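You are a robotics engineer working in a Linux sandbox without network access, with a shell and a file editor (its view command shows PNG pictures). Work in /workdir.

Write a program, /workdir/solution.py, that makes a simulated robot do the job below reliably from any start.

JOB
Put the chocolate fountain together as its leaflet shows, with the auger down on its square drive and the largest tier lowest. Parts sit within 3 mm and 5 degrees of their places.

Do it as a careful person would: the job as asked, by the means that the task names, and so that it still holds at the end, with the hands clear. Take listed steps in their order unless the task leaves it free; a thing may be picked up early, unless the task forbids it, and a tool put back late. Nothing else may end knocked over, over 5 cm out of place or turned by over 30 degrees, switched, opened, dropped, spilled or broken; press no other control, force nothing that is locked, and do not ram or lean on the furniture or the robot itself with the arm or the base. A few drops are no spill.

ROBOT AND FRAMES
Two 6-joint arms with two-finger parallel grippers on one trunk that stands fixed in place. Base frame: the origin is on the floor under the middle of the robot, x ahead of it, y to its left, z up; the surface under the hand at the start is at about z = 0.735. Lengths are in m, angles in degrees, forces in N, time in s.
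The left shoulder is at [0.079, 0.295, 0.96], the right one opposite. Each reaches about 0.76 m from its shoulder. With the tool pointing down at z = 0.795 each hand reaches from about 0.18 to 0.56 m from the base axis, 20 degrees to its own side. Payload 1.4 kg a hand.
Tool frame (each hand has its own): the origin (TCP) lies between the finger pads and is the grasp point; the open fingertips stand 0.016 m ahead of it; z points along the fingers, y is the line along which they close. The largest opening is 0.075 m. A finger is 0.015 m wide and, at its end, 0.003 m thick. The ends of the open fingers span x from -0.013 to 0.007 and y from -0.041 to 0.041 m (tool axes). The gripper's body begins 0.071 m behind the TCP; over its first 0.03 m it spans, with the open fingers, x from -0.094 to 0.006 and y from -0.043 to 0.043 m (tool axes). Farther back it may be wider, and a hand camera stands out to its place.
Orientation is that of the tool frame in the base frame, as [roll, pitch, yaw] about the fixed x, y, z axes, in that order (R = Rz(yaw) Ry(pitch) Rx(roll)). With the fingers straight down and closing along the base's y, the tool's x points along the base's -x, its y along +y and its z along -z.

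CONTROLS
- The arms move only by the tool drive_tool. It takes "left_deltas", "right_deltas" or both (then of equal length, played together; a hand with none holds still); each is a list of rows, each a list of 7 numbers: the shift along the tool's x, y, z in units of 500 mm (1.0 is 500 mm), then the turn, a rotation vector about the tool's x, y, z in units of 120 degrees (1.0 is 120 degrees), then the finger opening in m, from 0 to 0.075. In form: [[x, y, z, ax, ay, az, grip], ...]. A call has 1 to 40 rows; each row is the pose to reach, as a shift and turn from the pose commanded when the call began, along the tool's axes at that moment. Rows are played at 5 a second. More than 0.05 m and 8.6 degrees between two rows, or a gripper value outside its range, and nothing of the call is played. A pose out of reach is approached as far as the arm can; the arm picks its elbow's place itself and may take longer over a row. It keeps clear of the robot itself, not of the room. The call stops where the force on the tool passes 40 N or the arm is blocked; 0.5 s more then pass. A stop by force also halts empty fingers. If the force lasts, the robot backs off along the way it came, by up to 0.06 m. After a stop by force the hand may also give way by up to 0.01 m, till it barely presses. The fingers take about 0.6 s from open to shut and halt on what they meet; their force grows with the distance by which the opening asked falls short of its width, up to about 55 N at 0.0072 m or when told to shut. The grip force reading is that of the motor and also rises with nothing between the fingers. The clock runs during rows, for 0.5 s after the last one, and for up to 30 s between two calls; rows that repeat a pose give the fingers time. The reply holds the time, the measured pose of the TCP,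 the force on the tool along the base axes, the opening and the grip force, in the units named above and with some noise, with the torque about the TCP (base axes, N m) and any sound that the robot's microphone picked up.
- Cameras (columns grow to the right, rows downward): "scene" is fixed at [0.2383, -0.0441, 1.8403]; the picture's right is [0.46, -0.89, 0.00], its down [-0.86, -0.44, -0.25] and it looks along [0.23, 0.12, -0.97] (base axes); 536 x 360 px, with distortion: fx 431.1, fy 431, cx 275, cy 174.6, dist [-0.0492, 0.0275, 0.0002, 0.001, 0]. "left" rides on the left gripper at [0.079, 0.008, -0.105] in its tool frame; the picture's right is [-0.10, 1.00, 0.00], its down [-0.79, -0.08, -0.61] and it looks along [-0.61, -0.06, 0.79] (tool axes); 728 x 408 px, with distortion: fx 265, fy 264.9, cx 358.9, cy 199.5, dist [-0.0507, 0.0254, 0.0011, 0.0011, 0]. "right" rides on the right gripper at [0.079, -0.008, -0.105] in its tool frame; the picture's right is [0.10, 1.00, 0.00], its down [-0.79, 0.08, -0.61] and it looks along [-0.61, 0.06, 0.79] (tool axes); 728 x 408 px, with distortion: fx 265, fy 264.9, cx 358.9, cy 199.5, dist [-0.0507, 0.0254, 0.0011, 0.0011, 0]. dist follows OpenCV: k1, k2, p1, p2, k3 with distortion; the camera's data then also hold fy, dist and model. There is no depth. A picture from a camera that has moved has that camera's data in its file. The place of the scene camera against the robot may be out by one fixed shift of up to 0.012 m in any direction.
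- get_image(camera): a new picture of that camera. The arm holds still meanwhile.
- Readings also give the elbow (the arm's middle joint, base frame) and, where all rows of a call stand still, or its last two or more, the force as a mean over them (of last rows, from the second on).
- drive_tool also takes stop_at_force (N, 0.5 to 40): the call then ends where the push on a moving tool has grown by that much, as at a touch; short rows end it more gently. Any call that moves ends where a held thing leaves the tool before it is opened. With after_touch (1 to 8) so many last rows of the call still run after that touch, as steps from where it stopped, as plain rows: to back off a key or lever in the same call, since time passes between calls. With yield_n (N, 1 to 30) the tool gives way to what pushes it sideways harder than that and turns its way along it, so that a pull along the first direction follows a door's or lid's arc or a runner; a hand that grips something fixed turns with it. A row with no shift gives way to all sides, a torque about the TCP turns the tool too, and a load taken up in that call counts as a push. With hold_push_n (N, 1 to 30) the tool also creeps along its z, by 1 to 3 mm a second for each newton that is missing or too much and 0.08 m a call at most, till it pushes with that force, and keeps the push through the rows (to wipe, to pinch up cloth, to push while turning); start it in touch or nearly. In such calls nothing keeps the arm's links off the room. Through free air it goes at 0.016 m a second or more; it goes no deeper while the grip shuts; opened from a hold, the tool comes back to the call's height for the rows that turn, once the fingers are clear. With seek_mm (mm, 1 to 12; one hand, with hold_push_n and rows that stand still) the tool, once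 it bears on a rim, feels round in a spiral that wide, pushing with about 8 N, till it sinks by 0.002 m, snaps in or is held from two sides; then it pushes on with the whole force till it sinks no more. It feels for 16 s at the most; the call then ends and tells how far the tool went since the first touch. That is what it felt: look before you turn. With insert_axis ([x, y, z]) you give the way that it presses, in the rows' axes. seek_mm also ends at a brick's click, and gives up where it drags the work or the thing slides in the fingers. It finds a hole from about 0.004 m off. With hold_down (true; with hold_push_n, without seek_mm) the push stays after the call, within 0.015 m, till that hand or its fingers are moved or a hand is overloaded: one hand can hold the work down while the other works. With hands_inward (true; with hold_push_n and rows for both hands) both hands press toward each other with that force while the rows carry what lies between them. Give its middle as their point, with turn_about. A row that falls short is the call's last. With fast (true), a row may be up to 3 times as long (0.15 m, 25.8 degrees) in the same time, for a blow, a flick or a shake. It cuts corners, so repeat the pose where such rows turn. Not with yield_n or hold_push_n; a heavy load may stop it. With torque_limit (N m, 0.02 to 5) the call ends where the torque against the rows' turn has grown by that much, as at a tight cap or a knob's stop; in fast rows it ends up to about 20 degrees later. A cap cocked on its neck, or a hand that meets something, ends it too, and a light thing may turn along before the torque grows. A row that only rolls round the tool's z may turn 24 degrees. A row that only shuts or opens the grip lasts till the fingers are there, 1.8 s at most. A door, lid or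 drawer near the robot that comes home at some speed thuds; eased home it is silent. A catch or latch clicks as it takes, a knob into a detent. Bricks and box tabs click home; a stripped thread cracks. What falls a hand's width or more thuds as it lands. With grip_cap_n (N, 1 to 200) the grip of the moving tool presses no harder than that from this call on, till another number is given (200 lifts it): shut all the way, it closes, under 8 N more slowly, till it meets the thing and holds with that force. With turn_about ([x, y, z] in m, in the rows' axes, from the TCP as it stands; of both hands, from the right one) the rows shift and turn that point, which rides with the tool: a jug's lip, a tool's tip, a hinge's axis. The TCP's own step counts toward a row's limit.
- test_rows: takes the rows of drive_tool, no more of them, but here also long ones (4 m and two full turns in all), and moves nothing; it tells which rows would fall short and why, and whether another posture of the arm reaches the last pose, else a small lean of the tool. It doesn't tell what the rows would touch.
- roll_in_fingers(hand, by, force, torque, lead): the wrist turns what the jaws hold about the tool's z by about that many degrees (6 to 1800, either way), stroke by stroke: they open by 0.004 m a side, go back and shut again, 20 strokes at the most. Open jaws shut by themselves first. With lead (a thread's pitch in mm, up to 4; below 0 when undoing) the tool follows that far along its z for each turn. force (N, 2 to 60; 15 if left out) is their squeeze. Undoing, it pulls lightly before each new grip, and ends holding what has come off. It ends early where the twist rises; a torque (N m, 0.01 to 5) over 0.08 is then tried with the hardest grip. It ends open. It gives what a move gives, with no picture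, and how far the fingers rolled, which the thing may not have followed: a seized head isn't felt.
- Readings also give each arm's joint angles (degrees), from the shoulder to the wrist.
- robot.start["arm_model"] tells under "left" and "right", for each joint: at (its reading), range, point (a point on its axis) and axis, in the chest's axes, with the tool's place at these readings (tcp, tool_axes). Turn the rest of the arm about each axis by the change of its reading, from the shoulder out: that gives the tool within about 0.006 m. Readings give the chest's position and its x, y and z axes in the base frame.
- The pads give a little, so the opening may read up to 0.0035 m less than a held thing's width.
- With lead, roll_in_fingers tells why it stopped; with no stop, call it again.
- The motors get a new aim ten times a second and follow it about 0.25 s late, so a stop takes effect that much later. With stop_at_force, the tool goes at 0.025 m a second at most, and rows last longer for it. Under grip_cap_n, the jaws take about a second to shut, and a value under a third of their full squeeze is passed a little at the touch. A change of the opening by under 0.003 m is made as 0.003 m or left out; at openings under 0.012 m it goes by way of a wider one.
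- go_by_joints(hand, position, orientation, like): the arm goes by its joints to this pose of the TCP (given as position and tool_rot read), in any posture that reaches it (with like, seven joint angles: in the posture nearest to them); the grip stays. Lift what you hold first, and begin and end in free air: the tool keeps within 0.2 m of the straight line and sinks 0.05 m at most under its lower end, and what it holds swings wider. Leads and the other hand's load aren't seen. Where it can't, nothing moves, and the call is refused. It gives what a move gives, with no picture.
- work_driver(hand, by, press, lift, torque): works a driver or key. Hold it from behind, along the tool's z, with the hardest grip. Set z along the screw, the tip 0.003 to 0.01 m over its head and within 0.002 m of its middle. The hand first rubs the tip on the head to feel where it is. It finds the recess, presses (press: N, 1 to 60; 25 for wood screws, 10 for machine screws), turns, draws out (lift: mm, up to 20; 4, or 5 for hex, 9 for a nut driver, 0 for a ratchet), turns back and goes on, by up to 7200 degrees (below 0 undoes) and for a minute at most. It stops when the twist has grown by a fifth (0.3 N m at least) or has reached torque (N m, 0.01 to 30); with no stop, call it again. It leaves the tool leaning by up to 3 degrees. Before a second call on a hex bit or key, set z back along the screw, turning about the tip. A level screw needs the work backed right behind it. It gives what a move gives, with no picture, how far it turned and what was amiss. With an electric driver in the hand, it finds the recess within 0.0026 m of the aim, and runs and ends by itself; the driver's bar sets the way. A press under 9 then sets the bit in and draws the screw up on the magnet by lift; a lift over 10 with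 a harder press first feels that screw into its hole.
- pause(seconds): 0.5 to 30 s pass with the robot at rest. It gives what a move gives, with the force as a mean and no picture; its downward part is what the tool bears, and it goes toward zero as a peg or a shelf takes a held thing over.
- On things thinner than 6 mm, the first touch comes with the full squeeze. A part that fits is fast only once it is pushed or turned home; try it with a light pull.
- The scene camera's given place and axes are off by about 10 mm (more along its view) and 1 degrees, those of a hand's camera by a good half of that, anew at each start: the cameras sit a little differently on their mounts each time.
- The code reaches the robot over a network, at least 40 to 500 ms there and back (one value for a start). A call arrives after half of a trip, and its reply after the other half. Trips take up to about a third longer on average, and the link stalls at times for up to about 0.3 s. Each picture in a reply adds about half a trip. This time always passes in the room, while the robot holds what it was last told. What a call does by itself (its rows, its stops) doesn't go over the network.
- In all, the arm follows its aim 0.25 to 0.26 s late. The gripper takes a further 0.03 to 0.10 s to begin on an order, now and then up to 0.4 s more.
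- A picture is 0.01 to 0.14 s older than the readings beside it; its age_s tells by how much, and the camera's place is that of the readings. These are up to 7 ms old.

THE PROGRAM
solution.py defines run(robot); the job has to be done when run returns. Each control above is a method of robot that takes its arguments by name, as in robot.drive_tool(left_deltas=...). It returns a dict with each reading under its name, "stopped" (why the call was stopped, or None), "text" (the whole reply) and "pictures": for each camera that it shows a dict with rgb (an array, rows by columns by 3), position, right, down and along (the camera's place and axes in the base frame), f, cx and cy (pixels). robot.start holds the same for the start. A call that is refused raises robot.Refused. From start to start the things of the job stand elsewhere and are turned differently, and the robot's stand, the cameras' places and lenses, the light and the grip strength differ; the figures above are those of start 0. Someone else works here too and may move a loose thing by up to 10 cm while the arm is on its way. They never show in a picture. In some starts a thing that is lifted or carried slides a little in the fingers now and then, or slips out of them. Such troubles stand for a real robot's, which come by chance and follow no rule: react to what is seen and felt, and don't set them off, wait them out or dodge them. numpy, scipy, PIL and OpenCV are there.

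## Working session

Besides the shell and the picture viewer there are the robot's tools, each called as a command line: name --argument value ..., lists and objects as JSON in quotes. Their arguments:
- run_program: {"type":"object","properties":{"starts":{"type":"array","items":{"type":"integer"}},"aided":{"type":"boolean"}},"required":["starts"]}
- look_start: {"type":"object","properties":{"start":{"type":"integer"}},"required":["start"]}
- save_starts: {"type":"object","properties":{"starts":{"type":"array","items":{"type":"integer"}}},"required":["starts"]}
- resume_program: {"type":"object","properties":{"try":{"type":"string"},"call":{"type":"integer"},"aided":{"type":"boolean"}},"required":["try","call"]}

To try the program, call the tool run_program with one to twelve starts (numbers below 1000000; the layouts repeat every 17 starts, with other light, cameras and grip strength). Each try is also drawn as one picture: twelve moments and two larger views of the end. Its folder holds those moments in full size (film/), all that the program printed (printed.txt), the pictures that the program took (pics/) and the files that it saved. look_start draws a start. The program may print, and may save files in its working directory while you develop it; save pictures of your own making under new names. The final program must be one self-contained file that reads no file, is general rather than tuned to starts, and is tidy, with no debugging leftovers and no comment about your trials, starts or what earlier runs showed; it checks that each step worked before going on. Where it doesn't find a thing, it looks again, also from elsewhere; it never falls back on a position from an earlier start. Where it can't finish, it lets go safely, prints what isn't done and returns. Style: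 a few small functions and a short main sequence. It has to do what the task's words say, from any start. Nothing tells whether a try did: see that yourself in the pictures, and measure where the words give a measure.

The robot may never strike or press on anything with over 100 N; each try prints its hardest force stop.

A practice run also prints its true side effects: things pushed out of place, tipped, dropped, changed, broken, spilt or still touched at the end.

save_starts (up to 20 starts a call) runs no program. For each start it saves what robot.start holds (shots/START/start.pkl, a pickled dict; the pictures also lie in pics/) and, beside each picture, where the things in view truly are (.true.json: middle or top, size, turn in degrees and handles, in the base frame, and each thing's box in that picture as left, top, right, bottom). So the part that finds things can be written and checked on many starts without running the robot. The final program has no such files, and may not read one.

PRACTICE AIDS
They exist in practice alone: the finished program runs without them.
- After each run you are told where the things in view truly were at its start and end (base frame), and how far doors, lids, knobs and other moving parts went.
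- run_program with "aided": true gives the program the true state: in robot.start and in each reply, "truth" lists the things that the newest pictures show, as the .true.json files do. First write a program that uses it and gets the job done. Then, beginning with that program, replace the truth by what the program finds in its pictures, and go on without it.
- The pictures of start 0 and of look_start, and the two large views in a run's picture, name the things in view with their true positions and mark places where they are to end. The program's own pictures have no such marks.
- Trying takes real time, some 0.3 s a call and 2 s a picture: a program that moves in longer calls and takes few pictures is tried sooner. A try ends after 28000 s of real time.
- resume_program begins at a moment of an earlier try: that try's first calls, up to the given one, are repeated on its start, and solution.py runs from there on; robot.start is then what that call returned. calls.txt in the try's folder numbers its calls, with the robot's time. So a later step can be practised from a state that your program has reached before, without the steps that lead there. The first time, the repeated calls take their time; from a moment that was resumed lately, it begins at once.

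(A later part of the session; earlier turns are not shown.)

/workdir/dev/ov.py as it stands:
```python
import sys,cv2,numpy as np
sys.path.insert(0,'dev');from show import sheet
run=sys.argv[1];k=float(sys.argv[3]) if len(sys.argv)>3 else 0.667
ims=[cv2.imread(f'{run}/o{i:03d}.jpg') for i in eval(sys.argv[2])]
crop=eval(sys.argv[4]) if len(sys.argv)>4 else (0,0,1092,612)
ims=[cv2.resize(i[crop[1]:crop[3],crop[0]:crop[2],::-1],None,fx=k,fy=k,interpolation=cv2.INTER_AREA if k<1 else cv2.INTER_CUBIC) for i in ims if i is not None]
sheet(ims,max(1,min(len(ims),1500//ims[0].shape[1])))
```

```bash
cd /workdir && wc runs/011_start11/printed.txt && cut -c1-230 runs/011_start11/printed.txt | head -150; ls runs/011_start11 | head -80
```

```text
  360  5631 31057 runs/011_start11/printed.txt
      TRUTH fountain base (0.435, 0.025, 0.787) 0 -90.0 [0.747, 0.827]
      TRUTH basin (0.435, 0.024, 0.827) 0 0 [0.811, 0.843]
      TRUTH tower tube (0.281, 0.098, 0.777) 0 0 [0.747, 0.807]
      TRUTH auger (0.465, 0.15, 0.833) 0 -90.0 [0.747, 0.919]
      TRUTH medium tier (0.476, -0.279, 0.763) 0 0 [0.747, 0.779]
      TRUTH large tier (0.328, -0.333, 0.763) 0 0 [0.747, 0.779]
      TRUTH tower tube (0.289, 0.279, 0.777) 0 0 [0.747, 0.807]
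      TRUTH crown (0.411, -0.119, 0.759) 0 0 [0.747, 0.771]
      TRUTH small tier (0.265, -0.033, 0.763) 0 0 [0.747, 0.779]
    look 22 l c56 mat:68 base:47 basi:51 auge:54 medi:74 crow:31 d [ 0. -0. -0.] basin@[-0.5 -0.4 14.4] t[ 0.1 -0.1] dh[ 0.  0. -0. -0. -0.]
    look 23 r c57 mat:86 base:70 basi:67 auge:75 uppe:82 smal:87 d [-0. -0.  0.] basin@[-0.6 -0.5 14.3] t[ 0.1 -0.1] dh[-0. -0. -0.  0.  0.]
  drive l t132/11 [434  29 830] err [-1.9  1.9 -2.7] F [-1  0 -1] g39.3/53 basin@[-2.1  2.  11.6] t[ 0.7 -0.2]  
      TRUTH basin (0.433, 0.026, 0.825) 1 0 [0.807, 0.842]
  drive l t134/15 [435  28 832] err [-0.7  1.2 -0.6] F [ 0  0 -2] g39.3/53 basin@[-0.9  1.3 13.8] t[ 0.5 -0.1]  
      TRUTH basin (0.434, 0.025, 0.826) 0 0 [0.809, 0.843]
  drive l t136/19 [435  27 832] err [-0.8  0.2 -0.6] F [ 0  0 -1] g39.3/54 basin@[-0.8  0.3 13.8] t[ 0.2 -0.2]  
      TRUTH basin (0.434, 0.024, 0.826) 0 0 [0.81, 0.843]
  drive l t138/23 [435  26 831] err [-0.7 -0.3  3.4] F [-1  0 -1] g39.3/53 basin@[-0.7 -0.3 12.8] t[0.  0.1]  
      TRUTH basin (0.434, 0.023, 0.825) 0 0 [0.809, 0.842]
  drive l t141/30 [436  26 827] err [-0.1 -0.5  3.5] F [ 0  0 -2] g39.3/53 basin@[-0.  -0.4  7.9] t[-0.2 -0.2]  
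      TRUTH basin (0.435, 0.024, 0.82) 0 0 [0.804, 0.837]
  drive l t143/34 [435  27 821] err [-0.9 -0.1  2.6] F [ 0  0 -2] g39.3/53 basin@[-0.8 -0.1  2.1] t[-0.3  0.1]  
      TRUTH basin (0.435, 0.024, 0.815) 0 0 [0.798, 0.831]
  drive l t146/42 [436  26 819] err [-0.1 -0.2  5.6] F [-2  1  0] g39.3/53 basin@[ 0.1 -0.2  0. ] t[-0.4 -0.1]  
      TRUTH basin (0.435, 0.024, 0.813) 0 0 [0.797, 0.83]
  drive l t148/53 [437  26 819] err [ 0.4 -0.2 10.8] F [-3  1  2] g39.3/53 basin@[ 0.6 -0.2  0.3] t[-0.5 -0.1]  
  drive l t150/58 [436  26 819] err  F [0 0 0] g68.1/0   
    look 24 l c67 mat:90 base:69 basi:53 auge:14 medi:73 crow:27 d [ 0.8 -0.7 -0.4]
      TRUTH tower tube (0.365, 0.244, 0.777) 0 0 [0.747, 0.807]
    look 25 r c68 mat:92 base:68 basi:63 uppe:82 smal:87 d [ 0.1 -0.3 -0.1]
basin@[ 0.9 -1.  -0.3] t[-0.3  0.1]
  drive l t153/64 [437  25 866] err [-0.  -0.4 -2.3] F [-1  0 -1] g68.1/0   
PLAN auger left 44.89813701288616
  drive r t159/71 [ 302 -439 1058] err [ 2.4  0.7 -1.8] F [1 0 1] g75.0/0   
  drive l t161/74 [468 153 984] err [ 2.2 -2.5  8. ] F [ 1 -1  2] g37.2/0   
    look 26 l c72 mat:73 basi:75 auge:56 d [ 0.  -0.9  0.1]
  drive l t164/79 [468 154 933] err [ 2.1 -1.3  4.8] F [ 2 -1  0] g37.2/0   
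  drive l t166/81 [467 154 931] err [ 1.9 -1.5  3.3] F [ 1  0 -1] g37.2/0   
  drive l t168/83 [466 155 928] err [ 0.1 -0.3  0.6] F [ 1  0 -1] g37.2/0   
    look 27 l c76 mat:61 basi:65 auge:52 d [-0.2  0.6 -0.9]
  drive l t171/88 [464 157 916] err [-1.   1.1 -0.2] F [0 1 1] g37.2/0   
  drive l t173/90 [467 156 917] err [1.4 0.3 1.5] F [-2  0  0] g37.2/0   
  drive l t175/92 [466 157 914] err [ 0.2  1.4 -2. ] F [0 0 1] g37.2/0   
  drive l t178/95 [465 156 917] err [-0.4  0.3  1.4] F [ 3 -1  1] g37.2/0   
  drive l t179/97 [465 155 918] err  F [-1  0  0] g8.7/52   
    look 28 l c82 mat:47 basi:67 auge:61 d [-0.1 -0.5 -0.2] auger@[ 30.3 125.2 -62.2] t[-1.1  0.5] dh[ 0.9  0.1  0.4 -0.3 -1. ]
  drive l t181/103 [465 154 975] err [ 0.2 -0.5 -2.5] F [ 0  0 -1] g8.7/53   
      TRUTH auger (0.465, 0.149, 0.89) 0 -90.0 [0.804, 0.976]
    look 29 l c84 mat:71 basi:73 auge:51 d [ 0.2  0.2 -0.2] auger@[ 30.5 125.   -4.8] t[-1.1  0.5] dh[ 0.1 -0.1  0.  -0.1 -0.1]
watch -0.9542067047037153
  drive r t185/111 [ 361 -103 1006] err [-0.6 -1.7  3.2] F [ 0 -1  0] g75.0/0   
  drive l t187/115 [ 437   26 1013] err [-1.3 -1.6 -1.1] F [ 2 -2  0] g8.7/52 auger@[-2.6 -1.2 32.9] t[ 0.5 -0.2]  
      TRUTH auger (0.434, 0.021, 0.928) 2 -90.0 [0.841, 1.014]
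      TRUTH auger (0.435, 0.021, 0.928) 2 -90.0 [0.841, 1.014]
    look 30 l c87 mat:91 basi:80 auge:61 larg:87 medi:64 d [-0.4 -0.8  0. ] auger@[-3.  -2.3 33. ] t[ 0.5 -0.1] dh[ 0.  -0.1  0.  -0.1 -0.1]
      TRUTH auger (0.435, 0.021, 0.927) 2 -90.0 [0.841, 1.014]
    look 31 r c88 mat:96 basi:83 auge:64 lowe:94 uppe:92 d [ 0.3 -0.8 -0.1] auger@[-2.4 -2.7 31.7] t[ 0.9 -0.4] dh[ 0.2 -0.1 -0.9  0.3  0.5]
  drive l t191/124 [ 436   28 1012] err [-1.6 -1.1 -2.2] F [-1  0 -1] g8.7/53 auger@[-2.3 -0.5 30.6] t[ 0.4 -0.3]  
      TRUTH auger (0.434, 0.024, 0.927) 1 -90.0 [0.841, 1.013]
  drive l t193/128 [ 437   28 1013] err [-0.8 -0.6 -1.2] F [-1  1 -1] g8.7/52 auger@[-1.3 -0.6 31.7] t[ 0.3 -0. ]  
  drive l t195/131 [ 438   28 1015] err [ 0.4 -0.6  0.8] F [0 0 0] g8.7/53 auger@[ 0.9 -0.8 33.7] t[-0.  0.]  
      TRUTH auger (0.436, 0.023, 0.93) 1 -90.0 [0.844, 1.016]
  drive l t197/135 [ 438   29 1014] err [1.  0.  0.1] F [0 0 1] g8.7/53 auger@[ 1.1 -0.2 32.9] t[0.1 0. ]  
      TRUTH auger (0.436, 0.024, 0.929) 1 -90.0 [0.843, 1.015]
  drive l t200/139 [ 438   29 1012] err [0.8 0.1 3.6] F [ 0  0 -1] g8.7/53 auger@[ 1.4  0.1 31.5] t[-0.1 -0.1]  
      TRUTH auger (0.436, 0.024, 0.927) 1 -90.0 [0.841, 1.013]
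  drive l t202/144 [ 438   29 1006] err [ 0.5 -0.1  2.1] F [ 1 -1  0] g8.7/53 auger@[ 0.9 -0.3 25. ] t[-0. -0.]  
      TRUTH auger (0.435, 0.024, 0.921) 1 -90.0 [0.834, 1.007]
  drive l t204/149 [ 439   29 1000] err [1.3 0.7 1.7] F [ 0  0 -1] g8.7/52 auger@[ 1.7  0.5 19.6] t[-0. -0.]  
      TRUTH auger (0.436, 0.024, 0.916) 1 -90.0 [0.83, 1.002]
  drive l t207/155 [439  28 998] err [ 1.4 -1.2  4.1] F [ 0 -1  1] g8.7/53 auger@[ 2.5 -2.4 17. ] t[-0.3  0.3]  
      TRUTH auger (0.437, 0.022, 0.913) 1 -90.0 [0.827, 0.999]
  drive l t209/165 [438  27 998] err [ 1.1 -1.8  8.8] F [0 0 4] g8.7/53 auger@[ 3.7 -4.  16.8] t[-0.8  0.7]  
      TRUTH auger (0.438, 0.021, 0.913) 0 -90.0 [0.827, 0.999]
    look 32 l c98 mat:91 basi:87 auge:58 larg:90 medi:66 d [ 0.  -0.3  0.2] auger@[ 3.9 -4.4 17.1] t[-0.8  0.7] dh[-0. -0.  0. -0. -0.]
    look 33 r c99 mat:97 basi:82 auge:68 lowe:94 uppe:93 d [ 0.1 -0.2  0. ] auger@[ 3.7 -4.3 16.9] t[-0.7  0.6] dh[-0.1  0.1 -0.1  0.1  0.1]
  drive l t212/177 [ 437   29 1003] err [0.  0.  0.9] F [-2  1 -2] g8.7/53 auger@[-0.  -0.1 21.7] t[-0.  0.]  
      TRUTH auger (0.434, 0.024, 0.917) 1 -90.0 [0.831, 1.004]
  drive l t215/181 [437  28 999] err [ 0.4 -0.9  2.7] F [-1  0  0] g8.7/53 auger@[ 0.3 -0.7 18.5] t[ 0.  -0.1]  
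      TRUTH auger (0.435, 0.023, 0.915) 1 -90.0 [0.829, 1.001]
  drive l t217/189 [437  28 994] err [-0.1 -0.7  2.3] F [-1  0  0] g8.7/54 auger@[ 0.2 -0.3 13.2] t[-0.1 -0.1]  
      TRUTH auger (0.436, 0.025, 0.909) 1 -90.0 [0.823, 0.995]
  drive l t219/196 [437  29 990] err [-0.1 -0.6  3.2] F [ 0  0 -2] g8.7/53 auger@[ 0.4 -0.4  9. ] t[-0.2 -0.1]  
      TRUTH auger (0.436, 0.024, 0.905) 1 -90.0 [0.819, 0.991]
  drive l t222/203 [437  29 985] err [0.4 0.4 2.8] F [1 0 0] g8.7/54 auger@[0.7 0.4 3.7] t[-0.1 -0. ]  
      TRUTH auger (0.436, 0.025, 0.9) 1 -90.0 [0.813, 0.986]
  drive l t224/210 [438  30 980] err [1.4 0.4 3.6] F [0 0 1] g8.7/53 auger@[ 1.6  0.2 -0.6] t[-0.1  0.1]  
      TRUTH auger (0.436, 0.025, 0.895) 1 -90.0 [0.809, 0.981]
  drive l t227/219 [438  30 980] err [0.9 0.6 7.9] F [-1  0  3] g8.7/53 auger@[ 1.7 -0.2 -1.3] t[-0.3  0.3]  
  drive l t228/222 [438  29 979] err  F [ 0 -1  1] g37.8/0   
      TRUTH auger (0.435, 0.025, 0.895) 0 -90.0 [0.809, 0.981]
    look 34 l c108 mat:88 basi:88 auge:62 larg:85 medi:61 d [-0.1 -0.   0. ]
    look 35 r c109 mat:96 basi:81 auge:75 lowe:92 uppe:93 d [ 0.1 -0.3  0. ]
auger@[ 0.8 -0.3 -1.2] t[-0.3  0.6]
  drive l t231/231 [ 439   28 1027] err [ 0.9 -1.  -1.8] F [0 0 0] g37.8/0   
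PLAN lower tube right 59.95410151979668
  drive l t235/237 [ 302  440 1058] err [ 2.3  0.1 -1.6] F [1 1 0] g37.8/0   
  drive r t239/241 [369 234 865] err [-2.  -1.3  6.9] F [1 0 1] g60.0/0   
    look 36 r c113 mat:99 lowe:78 midd:82 d [0.2 0.7 1. ]
  drive r t242/246 [369 234 812] err [-1.6 -1.2  1.7] F [-1 -1 -1] g60.0/0   
  drive r t244/248 [369 235 810] err [-2.1 -0.6 -0.7] F [-1 -1  1] g60.0/0   
  drive r t246/250 [370 234 810] err [-0.2 -1.3 -0.4] F [-1  0  0] g60.0/0   
    look 37 r c117 mat:97 lowe:82 midd:78 d [-1.5  0.6  0.2]
  drive r t249/254 [372 236 802] err [1.  0.5 3.2] F [1 2 0] g60.0/0   
  drive r t251/256 [371 236 800] err [0.8 0.7 0.9] F [0 1 0] g60.0/0   
  drive r t252/260 [371 236 798] err  F [-1 -1 -1] g31.5/53   
      TRUTH tower tube (0.366, 0.244, 0.777) 1 0 [0.747, 0.808]
    look 38 r c121 mat:89 lowe:84 midd:79 d [ 1.  -0.1  0.5] lower tube@[-69.9 219.4 -72. ] t[ 0.1 -0.9] dh[-0.6 -0.1 -0.1  0.6  0.3]
  drive r t255/269 [372 234 850] err [ 0.4 -1.6 -7.9] F [-1  0 -1] g31.5/53   
      TRUTH tower tube (0.365, 0.243, 0.829) 1 0 [0.798, 0.859]
    look 39 r c123 mat:97 lowe:81 midd:89 d [-0.8  0.5 -0.3] lower tube@[-70.7 217.7 -20.4] t[ 0.8 -0.1] dh[ 0.   0.2  0.  -0.   0.1]
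watch -1.9677360397240196
  drive l t260/282 [541 119 903] err [-0.8  0.9 -0.4] F [-2  0  0] g37.8/0   
  drive r t263/288 [ 436   21 1045] err [ 0.2  1.2 -1.6] F [0 0 0] g31.5/52 lower tube@[ -0.1   1.  174.4] t[0.5 0.2]  
      TRUTH tower tube (0.435, 0.028, 1.023) 1 0 [0.992, 1.053]
    look 40 l c126 mat:96 basi:55 auge:44 smal:74 d [ 0.  -0.   0.5] lower tube@[ -0.1   1.  174.4] t[0.5 0.2] dh[ 0.  0. -0. -0. -0.]
    look 41 r c127 lowe:77 d [-0.  0. -0.] lower tube@[ -0.3   0.9 174.4] t[0.5 0.2] dh[-0.  -0.1  0.   0.   0.1]
  drive r t266/298 [ 436   22 1042] err [-0.5  2.1 -2.3] F [0 0 0] g31.5/53 lower tube@[ -0.9   2.  172.1] t[0.5 0.1]  
      TRUTH tower tube (0.436, 0.027, 1.02) 1 0 [0.99, 1.051]
  drive r t268/302 [ 437   20 1045] err [ 0.5 -0.1 -0.2] F [0 0 0] g31.5/53 lower tube@[  0.5  -0.1 174.1] t[ 0.1 -0.1]  
      TRUTH tower tube (0.437, 0.025, 1.023) 1 0 [0.992, 1.053]
  drive r t270/307 [ 436   19 1040] err [-0.2 -1.   0.3] F [ 0 -1 -1] g31.5/53 lower tube@[ -0.3  -1.2 169.6] t[0.3 0.1]  
      TRUTH tower tube (0.436, 0.026, 1.018) 1 0 [0.988, 1.049]
  drive r t273/311 [ 436   22 1037] err [0.2 1.9 2. ] F [-1  0  0] g31.5/54 lower tube@[  0.3   1.9 166.3] t[ 0.  -0.1]  
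      TRUTH tower tube (0.437, 0.027, 1.014) 1 0 [0.984, 1.045]
  drive r t275/316 [ 436   19 1028] err [-0.2 -0.6 -1.3] F [-1  0 -1] g31.5/53 lower tube@[ -0.3  -0.7 158. ] t[0.3 0.1]  
      TRUTH tower tube (0.435, 0.026, 1.007) 1 0 [0.976, 1.037]
  drive r t278/321 [ 436   20 1026] err [ 0.2 -0.2  1.6] F [0 1 0] g31.5/53 lower tube@[  0.1  -0.2 156. ] t[ 0.1 -0.1]  
      TRUTH tower tube (0.436, 0.026, 1.005) 1 0 [0.974, 1.035]
  drive r t280/326 [ 437   21 1022] err [0.6 0.9 2.3] F [0 1 0] g31.5/53 lower tube@[  0.7   1.  151.7] t[ 0.  -0.1]  
      TRUTH tower tube (0.437, 0.027, 1.0) 1 0 [0.97, 1.03]
  drive r t282/332 [ 437   19 1017] err [ 0.8 -1.   1.8] F [-1 -2  0] g31.5/53 lower tube@[  0.8  -1.  146.2] t[ 0.1 -0.1]  
      TRUTH tower tube (0.436, 0.026, 0.995) 1 0 [0.964, 1.025]
  drive r t285/337 [ 437   19 1012] err [ 0.4 -1.   2.7] F [1 0 0] g31.5/53 lower tube@[  0.7  -1.  142.1] t[-0.1 -0.1]  
      TRUTH tower tube (0.436, 0.025, 0.991) 1 0 [0.96, 1.021]
  drive r t287/342 [ 437   18 1006] err [ 0.6 -1.3  1.5] F [-1 -1  0] g31.5/53 lower tube@[  0.7  -1.3 135.9] t[-0.  -0.1]  
      TRUTH tower tube (0.436, 0.026, 0.985) 1 0 [0.954, 1.015]
  drive r t290/347 [ 436   18 1001] err [ 0.1 -1.4  1.4] F [-1 -1 -2] g31.5/53 lower tube@[  0.2  -1.4 130.7] t[ 0.1 -0. ]  
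      TRUTH tower tube (0.435, 0.025, 0.979) 1 0 [0.949, 1.009]
  drive r t292/352 [437  20 997] err [0.7 0.3 2. ] F [1 0 0] g31.5/53 lower tube@[  0.9   0.3 126.4] t[-0.  -0.1]  
      TRUTH tower tube (0.437, 0.026, 0.975) 1 0 [0.945, 1.006]
  drive r t294/357 [437  19 992] err [ 0.9 -0.8  1.8] F [-1  0  0] g31.5/53 lower tube@[  0.9  -0.9 121.2] t[ 0.1 -0. ]  
      TRUTH tower tube (0.436, 0.026, 0.97) 1 0 [0.939, 1.0]
  drive r t297/362 [436  20 987] err [-0.   0.2  2.7] F [-1 -1  0] g31.5/53 lower tube@[  0.    0.4 117.1] t[ 0.1 -0.2]  
      TRUTH tower tube (0.436, 0.026, 0.966) 1 0 [0.936, 0.996]
  drive r t299/369 [436  20 981] err [ 0.1 -0.3  1.2] F [-1 -1  0] g31.5/53 lower tube@[  0.1  -0.3 110.6] t[ 0. -0.]  
      TRUTH tower tube (0.436, 0.025, 0.959) 1 0 [0.929, 0.99]
  drive r t301/375 [437  19 976] err [ 0.4 -1.1  1.2] F [ 0  0 -1] g31.5/53 lower tube@[  0.5  -1.  105.6] t[-0.1 -0.2]  
      TRUTH tower tube (0.436, 0.025, 0.954) 1 0 [0.924, 0.985]
  drive r t304/381 [437  20 971] err [ 0.3 -0.1  1. ] F [0 0 0] g31.5/52 lower tube@[  0.2  -0.2 100.3] t[ 0.2 -0. ]  
calls.txt
film
film.png
o022.jpg
o023.jpg
o024.jpg
o025.jpg
o026.jpg
o027.jpg
o028.jpg
o029.jpg
o030.jpg
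o031.jpg
o032.jpg
o033.jpg
o034.jpg
o035.jpg
o036.jpg
o037.jpg
o038.jpg
o039.jpg
o040.jpg
o041.jpg
o042.jpg
o043.jpg
o044.jpg
o045.jpg
o046.jpg
o047.jpg
o048.jpg
o049.jpg
o050.jpg
o051.jpg
o052.jpg
o053.jpg
o054.jpg
o055.jpg
o056.jpg
o057.jpg
pics
printed.txt
solution.py
v
v022.pkl
v023.pkl
v024.pkl
v025.pkl
v026.pkl
v027.pkl
v028.pkl
v029.pkl
v030.pkl
v031.pkl
v032.pkl
v033.pkl
v034.pkl
v035.pkl
v036.pkl
v037.pkl
v038.pkl
v039.pkl
v040.pkl
v041.pkl
v042.pkl
v043.pkl
v044.pkl
v045.pkl
v046.pkl
v047.pkl
v048.pkl
v049.pkl
v050.pkl
v051.pkl
v052.pkl
v053.pkl
v054.pkl
v055.pkl
v056.pkl
v057.pkl
```

```bash
cd /workdir && sed -n 150,360p runs/011_start11/printed.txt | grep -v TRUTH | cut -c1-170; ls -la runs/011_start11/pics | head -5; du -sh runs; df -h . | tail -1
```

```text
  drive r t304/381 [437  20 971] err [ 0.3 -0.1  1. ] F [0 0 0] g31.5/52 lower tube@[  0.2  -0.2 100.3] t[ 0.2 -0. ]  
  drive r t306/386 [437  19 967] err [ 1.  -1.3  1.9] F [ 0 -1  1] g31.5/53 lower tube@[ 1.1 -1.2 96.3] t[-0.  -0.1]  
  drive r t308/390 [437  19 961] err [ 0.6 -0.3  1.5] F [-1  0  0] g31.5/53 lower tube@[ 0.6 -0.2 90.9] t[ 0.1 -0.2]  
  drive r t311/395 [436  19 956] err [ 0.2 -0.4  1.3] F [-1  0 -1] g31.5/53 lower tube@[ 0.2 -0.4 85.7] t[ 0.1 -0.1]  
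  drive r t313/400 [437  19 950] err [ 0.8 -0.7  0.7] F [-1 -1  0] g31.5/53 lower tube@[ 0.6 -0.8 80. ] t[0.3 0. ]  
  drive r t316/408 [438  19 946] err [ 1.4 -0.5  1. ] F [0 1 0] g31.5/53 lower tube@[ 1.4 -0.6 75.3] t[0. 0.]  
  drive r t318/417 [438  20 942] err [1.6 0.1 2.6] F [1 0 0] g31.5/53 lower tube@[ 1.8  0.2 72. ] t[-0.1 -0.1]  
  drive r t320/423 [437  19 935] err [ 0.7 -1.   0.7] F [0 0 0] g31.5/53 lower tube@[ 0.5 -1.1 65. ] t[0.3 0. ]  
  drive r t323/429 [436  19 931] err [-0.2 -1.   1.7] F [-1 -1  0] g31.5/53 lower tube@[-0.1 -0.8 61.1] t[ 0.  -0.3]  
  drive r t325/435 [437  19 924] err [ 1.1 -0.7 -0.6] F [-1  0  0] g31.5/53 lower tube@[ 1.1 -0.8 53.8] t[ 0.2 -0. ]  
  drive r t328/444 [438  19 921] err [ 1.8 -0.4  1. ] F [0 0 0] g31.5/53 lower tube@[ 1.9 -0.3 50.4] t[ 0.  -0.1]  
  drive r t330/450 [438  19 918] err [ 1.3 -0.9  3.1] F [0 0 0] g31.5/54 lower tube@[ 1.5 -0.7 47.5] t[-0.1 -0.2]  
  drive r t332/458 [438  18 910] err [ 2.  -1.9  0.6] F [-1  0  0] g31.5/53 lower tube@[ 2.1 -1.9 40. ] t[-0.  -0.1]  
  drive r t335/464 [436  19 906] err [-0.2 -1.1  1.6] F [ 0 -1  0] g31.5/53 lower tube@[-0.  -1.1 35.9] t[-0.  -0.1]  
  drive r t337/472 [438  18 900] err [ 2.1 -1.4  0.3] F [-2 -1  0] g31.5/53 lower tube@[ 2.2 -1.3 29.7] t[ 0.1 -0.2]  
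  drive r t339/479 [437  19 895] err [ 0.7 -0.6  0.2] F [0 0 0] g31.5/53 lower tube@[ 0.6 -0.6 24.5] t[0.2 0. ]  
  drive r t342/485 [438  19 891] err [ 1.3 -1.2  1.6] F [0 0 0] g31.5/53 lower tube@[ 1.4 -1.2 21. ] t[ 0.  -0.1]  
  drive r t344/490 [437  18 884] err [ 0.7 -2.1 -0.9] F [-2  0  0] g31.5/53 lower tube@[ 0.5 -2.3 13.4] t[0.3 0.1]  
  drive r t346/497 [438  19 882] err [ 1.7 -1.2  2.1] F [0 0 0] g31.5/53 lower tube@[ 1.7 -1.1 11.5] t[ 0.1 -0.2]  
  drive r t349/504 [438  18 876] err [ 2.1 -1.9  0.9] F [-2  0  0] g31.5/53 lower tube@[ 1.9 -1.9  5.3] t[ 0.3 -0.1]  
  drive r t351/512 [438  19 871] err [ 1.5 -1.2  1.4] F [0 0 0] g31.5/53 lower tube@[ 1.3 -1.1  0.8] t[ 0.3 -0.1]  
  drive r t354/521 [438  18 870] err [ 1.9 -1.3  4.9] F [-2  0  3] g31.5/53 lower tube@[ 2.3 -0.8 -0.6] t[-0.3 -0.6]  
  drive r t356/533 [437  20 869] err [1.2 0.2 9.2] F [-4 -3  6] g31.5/53 lower tube@[ 1.8  0.9 -1.3] t[-0.6 -0.8]  
  drive r t357/538 [438  20 870] err  F [0 1 2] g60.3/0   
    look 42 r c168 mat:98 basi:64 auge:50 lowe:89 d [-0.9 -0.7  0.4]
    look 43 l c169 mat:95 basi:52 auge:41 lowe:47 smal:70 d [ 0.1 -0.1  0.6]
lower tube@[ 1.5  0.1 -0.4] t[0.2 0.2]
  drive r t360/544 [437  17 913] err [ 0.6 -1.7 -7.1] F [-1  0 -1] g60.3/0   
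PLAN large tier right 59.94460033401166
  drive l t365/549 [ 303  441 1059] err [ 3.4  1.1 -0.7] F [ 2 -1  0] g37.8/0   
  drive r t374/561 [ 333 -342  839] err [ 3.5 -2.7 -0.9] F [1 0 2] g70.5/0   
    look 44 r c173 mat:92 base:67 basi:60 larg:78 medi:89 uppe:59 smal:84 crow:72 d [-0.4  2.2 -0.1]
  drive r t377/566 [ 330 -342  792] err [ 0.1 -2.5 -0.2] F [0 1 0] g70.5/0   
  drive r t379/568 [ 330 -342  791] err [ 0.8 -2.5 -1. ] F [1 1 0] g70.5/0   
  drive r t381/570 [ 329 -341  791] err [-0.1 -1.6 -1.1] F [0 1 0] g70.5/0   
    look 45 r c177 mat:67 base:89 basi:79 larg:78 medi:87 smal:85 crow:97 d [ 0.4 -0.3  0. ]
  drive r t384/574 [ 331 -342  780] err [ 1.2 -1.7 -0. ] F [0 0 1] g70.5/0   
  drive r t386/577 [ 330 -341  780] err [ 0.9 -1.2  0. ] F [ 0 -1  0] g70.5/0   
  drive r t388/579 [ 329 -340  780] err [-0.2  0.1  0.3] F [1 0 0] g70.5/0   
  drive r t390/582 [ 329 -340  780] err  F [-2  0  0] g41.4/52   
    look 46 r c182 mat:58 base:73 larg:81 medi:78 smal:88 d [-0.1  0.1 -0. ] large tier@[-108.1 -357.4  -90.4] t[-0.2 -0.6] dh[-0.8  0.6  0.1  0.5 -0.1]
  drive r t392/588 [ 328 -338  837] err [-0.1  1.2 -2.9] F [ 0  0 -1] g41.4/54   
    look 47 r c184 mat:96 lowe:57 larg:83 medi:92 uppe:46 smal:76 d [-0.  -0.1  0.2] large tier@[-108.3 -356.1  -33.1] t[ 0.1 -0.9] dh[ 0.   0.1  0.  -0.  -0. ]
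watch -0.9620130847008784
  drive l t396/596 [335 129 963] err [ 4.3  2.2 -0.1] F [2 1 1] g37.8/0   
  drive r t402/607 [ 433   20 1033] err [-2.7  0.3  4.7] F [ 0  0 -1] g41.4/53 large tier@[ -2.8   0.7 162.8] t[ 0.3 -0.6]  
    look 48 l c187 mat:90 basi:72 auge:43 lowe:60 larg:82 smal:68 crow:54 d [-0.1 -0.1 -0.3] large tier@[ -3.    1.1 162.6] t[ 0.4 -0.7] dh[0. 0. 0. 0. 0.]
    look 49 r c188 auge:70 larg:77 d [-0.  -0.4 -0.3] large tier@[ -3.    0.6 162.3] t[ 0.4 -0.7] dh[-0.  0.  0.  0. -0.]
  drive r t405/615 [ 433   19 1033] err [-2.1 -0.3 -0.8] F [-1  0  0] g41.4/53 large tier@[ -2.2  -0.1 161.9] t[ 0.4 -0.5]  
  drive r t408/619 [ 433   18 1031] err [-2.1 -0.7 -2.8] F [ 0 -1 -2] g41.4/53 large tier@[ -2.3  -0.6 159.9] t[ 0.4 -0.2]  
  drive r t410/623 [ 434   20 1034] err [-2.   0.8  0.5] F [-3 -2 -2] g41.4/53 large tier@[ -2.1   1.  163.2] t[ 0.4 -0.4]  
  drive r t412/627 [ 436   18 1034] err [ 0.2 -0.9  0.9] F [-1 -1 -2] g41.4/53 large tier@[  0.2  -0.9 163.6] t[ 0.2 -0.1]  
  drive r t414/631 [ 436   19 1030] err [0.9 0.1 1.9] F [ 0  0 -1] g41.4/52 large tier@[  1.1   0.2 159.7] t[-0.  -0.3]  
  drive r t417/635 [ 437   18 1024] err [ 1.2 -1.3  0.2] F [-2 -2 -2] g41.4/53 large tier@[  1.2  -1.3 152.9] t[ 0.2 -0.1]  
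  drive r t419/639 [ 436   19 1019] err [0.2 0.2 0.5] F [ 0 -1 -1] g41.4/53 large tier@[  0.3   0.3 148.3] t[ 0.1 -0.3]  
  drive r t421/643 [ 435   19 1014] err [-0.5 -0.2  1. ] F [ 0  0 -1] g41.4/53 large tier@[ -0.5  -0.1 143.7] t[ 0.2 -0.2]  
  drive r t424/647 [ 435   19 1008] err [-0.1  0.1  0. ] F [-1  0  0] g41.4/53 large tier@[ -0.1   0.2 137.8] t[ 0.2 -0.3]  
  drive r t426/652 [ 436   20 1006] err [0.3 0.5 2.2] F [ 0  1 -1] g41.4/53 large tier@[  0.4   0.6 135. ] t[ 0.1 -0.3]  
  drive r t428/656 [ 435   20 1000] err [-0.1  0.4  1.5] F [ 0  0 -1] g41.4/53 large tier@[ -0.    0.5 129.3] t[ 0.  -0.3]  
  drive r t431/660 [435  20 997] err [-0.6  1.   3.3] F [-1  0 -2] g41.4/54 large tier@[ -0.4   1.1 126.1] t[-0.2 -0.3]  
  drive r t433/664 [436  20 991] err [0.3 0.9 2.2] F [-1  1 -2] g41.4/53 large tier@[  0.4   1.  119.9] t[ 0.1 -0.2]  
  drive r t436/668 [435  21 986] err [-0.1  1.7  2.2] F [0 0 0] g41.4/53 large tier@[ -0.1   1.8 115. ] t[ 0.  -0.3]  
  drive r t438/672 [436  20 981] err [0.  0.6 2.4] F [ 0  1 -1] g41.4/53 large tier@[  0.1   0.8 110.2] t[ 0.  -0.3]  
  drive r t440/676 [436  19 975] err [ 0.3 -0.   2.1] F [-1  0 -2] g41.4/53 large tier@[  0.5   0.1 104.9] t[-0.1 -0.3]  
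  drive r t443/680 [435  20 968] err [-0.7  0.4 -0.5] F [-3 -2 -2] g41.4/53 large tier@[-0.8  0.4 97.2] t[ 0.2 -0. ]  
  drive r t445/685 [436  21 966] err [0.2 1.7 3. ] F [0 0 0] g41.4/53 large tier@[ 0.3  1.9 95.8] t[-0.  -0.4]  
  drive r t448/689 [436  20 960] err [0.7 1.2 1.4] F [ 0  0 -1] g41.4/53 large tier@[ 0.8  1.4 89.2] t[ 0.  -0.3]  
  drive r t450/694 [436  21 957] err [0.3 2.1 3.2] F [-1  0  0] g41.4/53 large tier@[ 0.4  2.3 86. ] t[-0.  -0.4]  
  drive r t452/699 [436  20 950] err [0.4 1.3 1.7] F [0 0 0] g41.4/53 large tier@[ 0.5  1.4 79.5] t[-0.1 -0.3]  
  drive r t455/703 [435  20 945] err [-0.3  1.3  1.3] F [ 0  1 -1] g41.4/52 large tier@[-0.3  1.4 74. ] t[ 0.2 -0.1]  
  drive r t457/707 [436  21 941] err [0.4 1.6 2.9] F [0 0 0] g41.4/52 large tier@[ 0.5  1.7 70.7] t[-0.1 -0.3]  
  drive r t459/711 [436  20 934] err [0.6 1.2 0.5] F [-2  0 -1] g41.4/53 large tier@[ 0.6  1.3 63.3] t[ 0.1 -0.2]  
  drive r t462/715 [435  21 931] err [-0.7  1.5  2.1] F [ 0 -1  0] g41.4/53 large tier@[-0.6  1.6 59.9] t[-0.  -0.2]  
  drive r t464/720 [436  21 926] err [0.5 1.7 2.3] F [0 0 0] g41.4/53 large tier@[ 0.7  1.9 55.2] t[-0.2 -0.4]  
  drive r t466/724 [435  20 921] err [-0.5  1.3  2.4] F [-1  0  0] g41.4/53 large tier@[-0.5  1.4 50.3] t[ 0.  -0.3]  
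  drive r t469/729 [435  20 916] err [-0.7  1.1  2.3] F [ 0  0 -1] g41.4/53 large tier@[-0.6  1.2 45. ] t[ 0.1 -0.3]  
  drive r t471/733 [436  20 910] err [0.6 1.2 1.6] F [-1  0  0] g41.4/53 large tier@[ 0.7  1.3 39.4] t[ 0.  -0.2]  
  drive r t474/737 [436  20 906] err [0.1 0.8 2.4] F [-1 -1  0] g41.4/53 large tier@[ 0.2  1.  35.2] t[-0.1 -0.4]  
  drive r t476/741 [437  21 900] err [1.3 1.5 1.2] F [ 0  0 -1] g41.4/53 large tier@[ 1.3  1.5 29. ] t[ 0.1 -0. ]  
  drive r t478/745 [437  21 894] err [1.8 1.8 1.1] F [-1  0  0] g41.4/53 large tier@[ 1.9  2.  23.9] t[ 0.  -0.3]  
  drive r t481/752 [437  22 895] err [1.9 2.8 6.1] F [-1 -2  1] g41.4/54 large tier@[ 2.3  3.2 24. ] t[-0.5 -0.6]  
    look 50 l c222 mat:89 basi:73 auge:35 larg:81 smal:67 crow:66 d [-0.  -0.1 -0.2] large tier@[ 2.1  2.6 23.4] t[-0.4 -0.4] dh[-0. -0. -0. -0.  0.]
    look 51 r c223 mat:93 basi:86 auge:36 lowe:100 larg:80 d [-0.1  0.   0.3] large tier@[ 2.   2.7 23.6] t[-0.4 -0.4] dh[ 0.  0. -0. -0.  0.]
  drive r t484/765 [435  19 895] err [-0.9  0.2 -3.7] F [0 1 0] g41.4/53 large tier@[-1.1 -0.3 24.2] t[0.5 0.3]  
  drive r t486/768 [436  20 897] err [ 0.3  1.  -1.2] F [ 1  0 -1] g41.4/54 large tier@[ 0.3  0.7 26.8] t[ 0.2 -0. ]  
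  drive r t488/772 [436  19 898] err [ 0.8 -0.1 -1.1] F [-1  0 -2] g41.4/53 large tier@[ 0.8 -0.5 26.9] t[ 0.1 -0.1]  
  drive r t490/776 [436  19 898] err [ 0.2  0.5 -1. ] F [-2  0  0] g41.4/53 large tier@[ 0.1  0.1 27. ] t[0.3 0. ]  
  drive r t493/780 [436  20 898] err [0.  1.3 4.2] F [-1 -1  0] g41.4/53 large tier@[ 0.2  1.1 27.3] t[-0.2 -0.4]  
  drive r t495/785 [436  20 894] err [0.9 1.2 4.9] F [ 0  0 -1] g41.4/53 large tier@[ 1.2  1.2 23.1] t[-0.3 -0.5]  
  drive r t497/796 [437  20 891] err [1.2 1.1 7.2] F [-2 -1  2] g41.4/53 large tier@[ 1.7  1.1 20.4] t[-0.6 -0.8]  
    look 52 l c231 mat:88 basi:73 auge:37 larg:52 smal:68 crow:63 d [-0.1 -0.  -0.1] large tier@[ 2.   1.  20.6] t[-0.6 -0.8] dh[ 0. -0. -0. -0.  0.]
    look 53 r c232 mat:86 basi:83 auge:36 lowe:100 larg:20 d [-0.  -0.   0.6] large tier@[ 2.1  1.  21.1] t[-0.7 -0.8] dh[-0.  0. -0. -0.  0.]
  drive r t501/810 [435  21 896] err [-0.4  0.3  1.3] F [ 0 -1 -2] g41.4/53 large tier@[ 0.   1.6 25.8] t[-0.1 -0.4]  
  drive r t503/816 [436  21 894] err [0.2 0.9 3.8] F [-1 -1  0] g41.4/53 large tier@[ 0.6  2.1 23.2] t[-0.1 -0.2]  
  drive r t505/825 [438  22 894] err [2.6 2.  8.9] F [ 0 -1  0] g41.4/53 large tier@[ 3.5  3.5 23.6] t[-0.9 -0.8]  
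    look 54 l c236 mat:89 basi:76 auge:36 larg:57 smal:63 crow:63 d [-0. -0. -0.] large tier@[ 3.1  3.6 23.2] t[-0.8 -0.8] dh[ 0.  0. -0. -0.  0.]
    look 55 r c237 mat:87 basi:87 auge:38 lowe:98 larg:14 d [ 0.3 -0.3 -0. ] large tier@[ 3.4  3.4 23.1] t[-0.8 -0.8] dh[-0.  0. -0. -0.  0.]
  drive r t508/839 [435  19 898] err [ 0.5 -0.1 -0.3] F [-1  0  0] g41.4/53 large tier@[-0.6 -0.6 27.2] t[0.4 0.1]  
  drive r t511/843 [435  19 897] err [0.2 0.3 3.6] F [ 0 -1  0] g41.4/53 large tier@[-0.5 -0.1 26.3] t[-0.2 -0.3]  
  drive r t513/850 [435  19 893] err [ 0.4 -0.   4.2] F [ 0 -1 -1] g41.4/53 large tier@[-0.2 -0.4 21.9] t[-0.4 -0.4]  
  drive r t516/857 [436  20 887] err [1.2 1.  3.9] F [ 0  0 -1] g41.4/53 large tier@[ 0.4  0.7 16.6] t[-0.2 -0.5]  
  drive r t518/867 [436  18 883] err [ 1.4 -0.2  4.2] F [ 0 -1 -1] g41.4/53 large tier@[ 0.8 -0.4 11.9] t[-0.4 -0.4]  
  drive r t520/877 [435  19 877] err [0.3 0.5 4.1] F [-1  0 -1] g41.4/53 large tier@[-0.5  0.2  6.8] t[-0.1 -0.3]  
  drive r t523/887 [435  19 872] err [0.8 0.3 3.7] F [-1  0  0] g41.4/53 large tier@[0.1 0.  1.3] t[-0.3 -0.3]  
  drive r t525/898 [437  21 871] err [2.4 1.9 8.1] F [-1 -2  1] g41.4/53 large tier@[2.  1.8 0.9] t[-0.7 -0.8]  
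  drive r t526/901 [438  20 872] err  F [0 0 0] g70.2/0   
    look 56 r c247 mat:97 basi:66 auge:30 lowe:78 larg:88 d [-1.   0.  -0.9]
    look 57 l c248 mat:92 basi:73 auge:34 larg:68 smal:61 crow:69 d [-0.  -0.  -0.1]
large tier@[ 1.2  0.6 -0.4] t[-0.2 -0.4]
  drive r t529/907 [437  22 920] err [ 0.   1.6 -0.9] F [0 0 0] g70.2/0   
PLAN middle tube right 52.42791785171917
  drive l t533/912 [ 302  437 1061] err [ 1.8 -2.9  0.9] F [ 0 -1  0] g37.8/0   
Traceback (most recent call last):
  File "solution.py", line 1026, in run
    arm,tool,put=plan(w,part);print('PLAN',part.name,arm.side,np.degrees(np.arccos(-put[2,2])));park(w,w.other(arm));pick(w,arm,part,tool)
                                                                                                                     ~~~~^^^^^^^^^^^^^^^^^
  File "solution.py", line 899, in pick
    travel(world, arm, pose(UP * HOVER) @ tool)
    ~~~~~~^^^^^^^^^^^^^^^^^^^^^^^^^^^^^^^^^^^^^
  File "solution.py", line 775, in travel
    raise Trouble("no clear way was found")
<run_path>.Trouble: no clear way was found
total 17208
drwxr-xr-x 2 agent agent   4096 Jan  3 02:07 .
drwxr-xr-x 5 agent agent   4096 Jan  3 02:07 ..
-rw-r--r-- 1 agent agent    280 Jan  1  1970 072_right.json
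-rw-r--r-- 1 agent agent 479827 Jan  1  1970 072_right.png
474M	runs
/dev/vda        252G  2.3G   79G   3% /
```

```bash
cd /workdir && python3 dev/ov.py runs/011_start11 "[26,29,31,35,40,41]" 0.667
```

```text
(no output)
```

View /workdir/tmp/a.png

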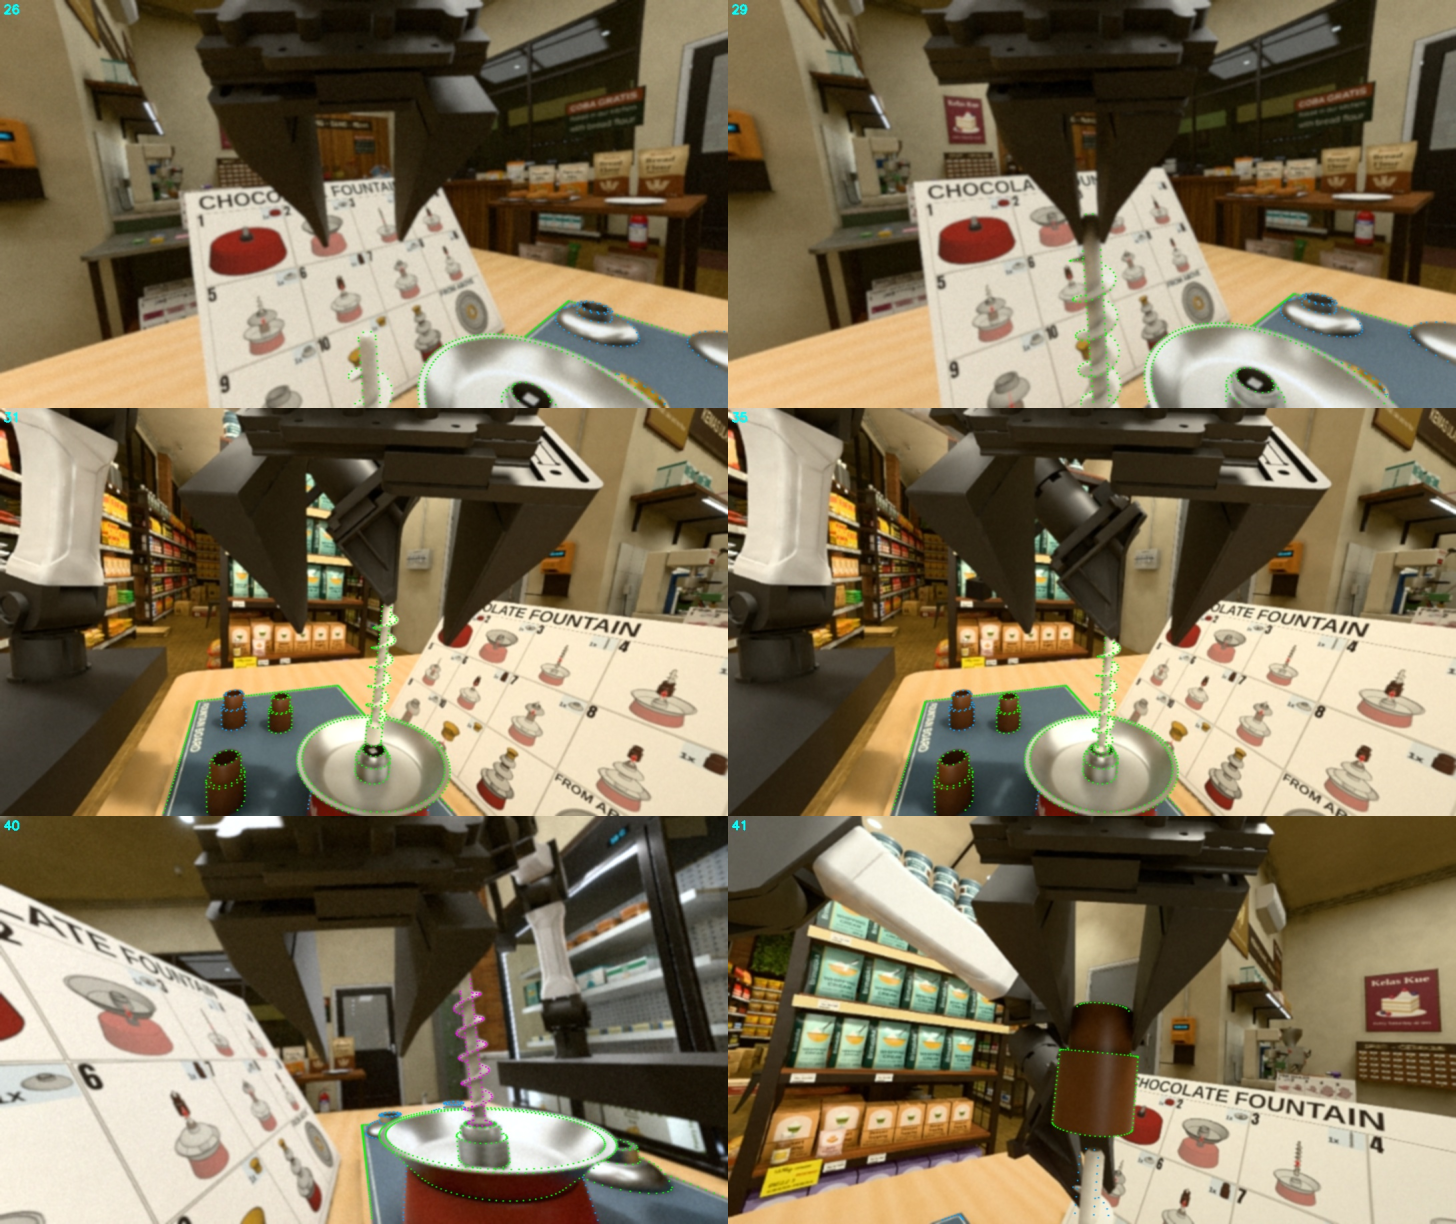

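```bash
cd /workdir && python3 dev/ov.py runs/011_start11 "[42,46,48,50,51,56]" 0.667
```

```text
(no output)
```

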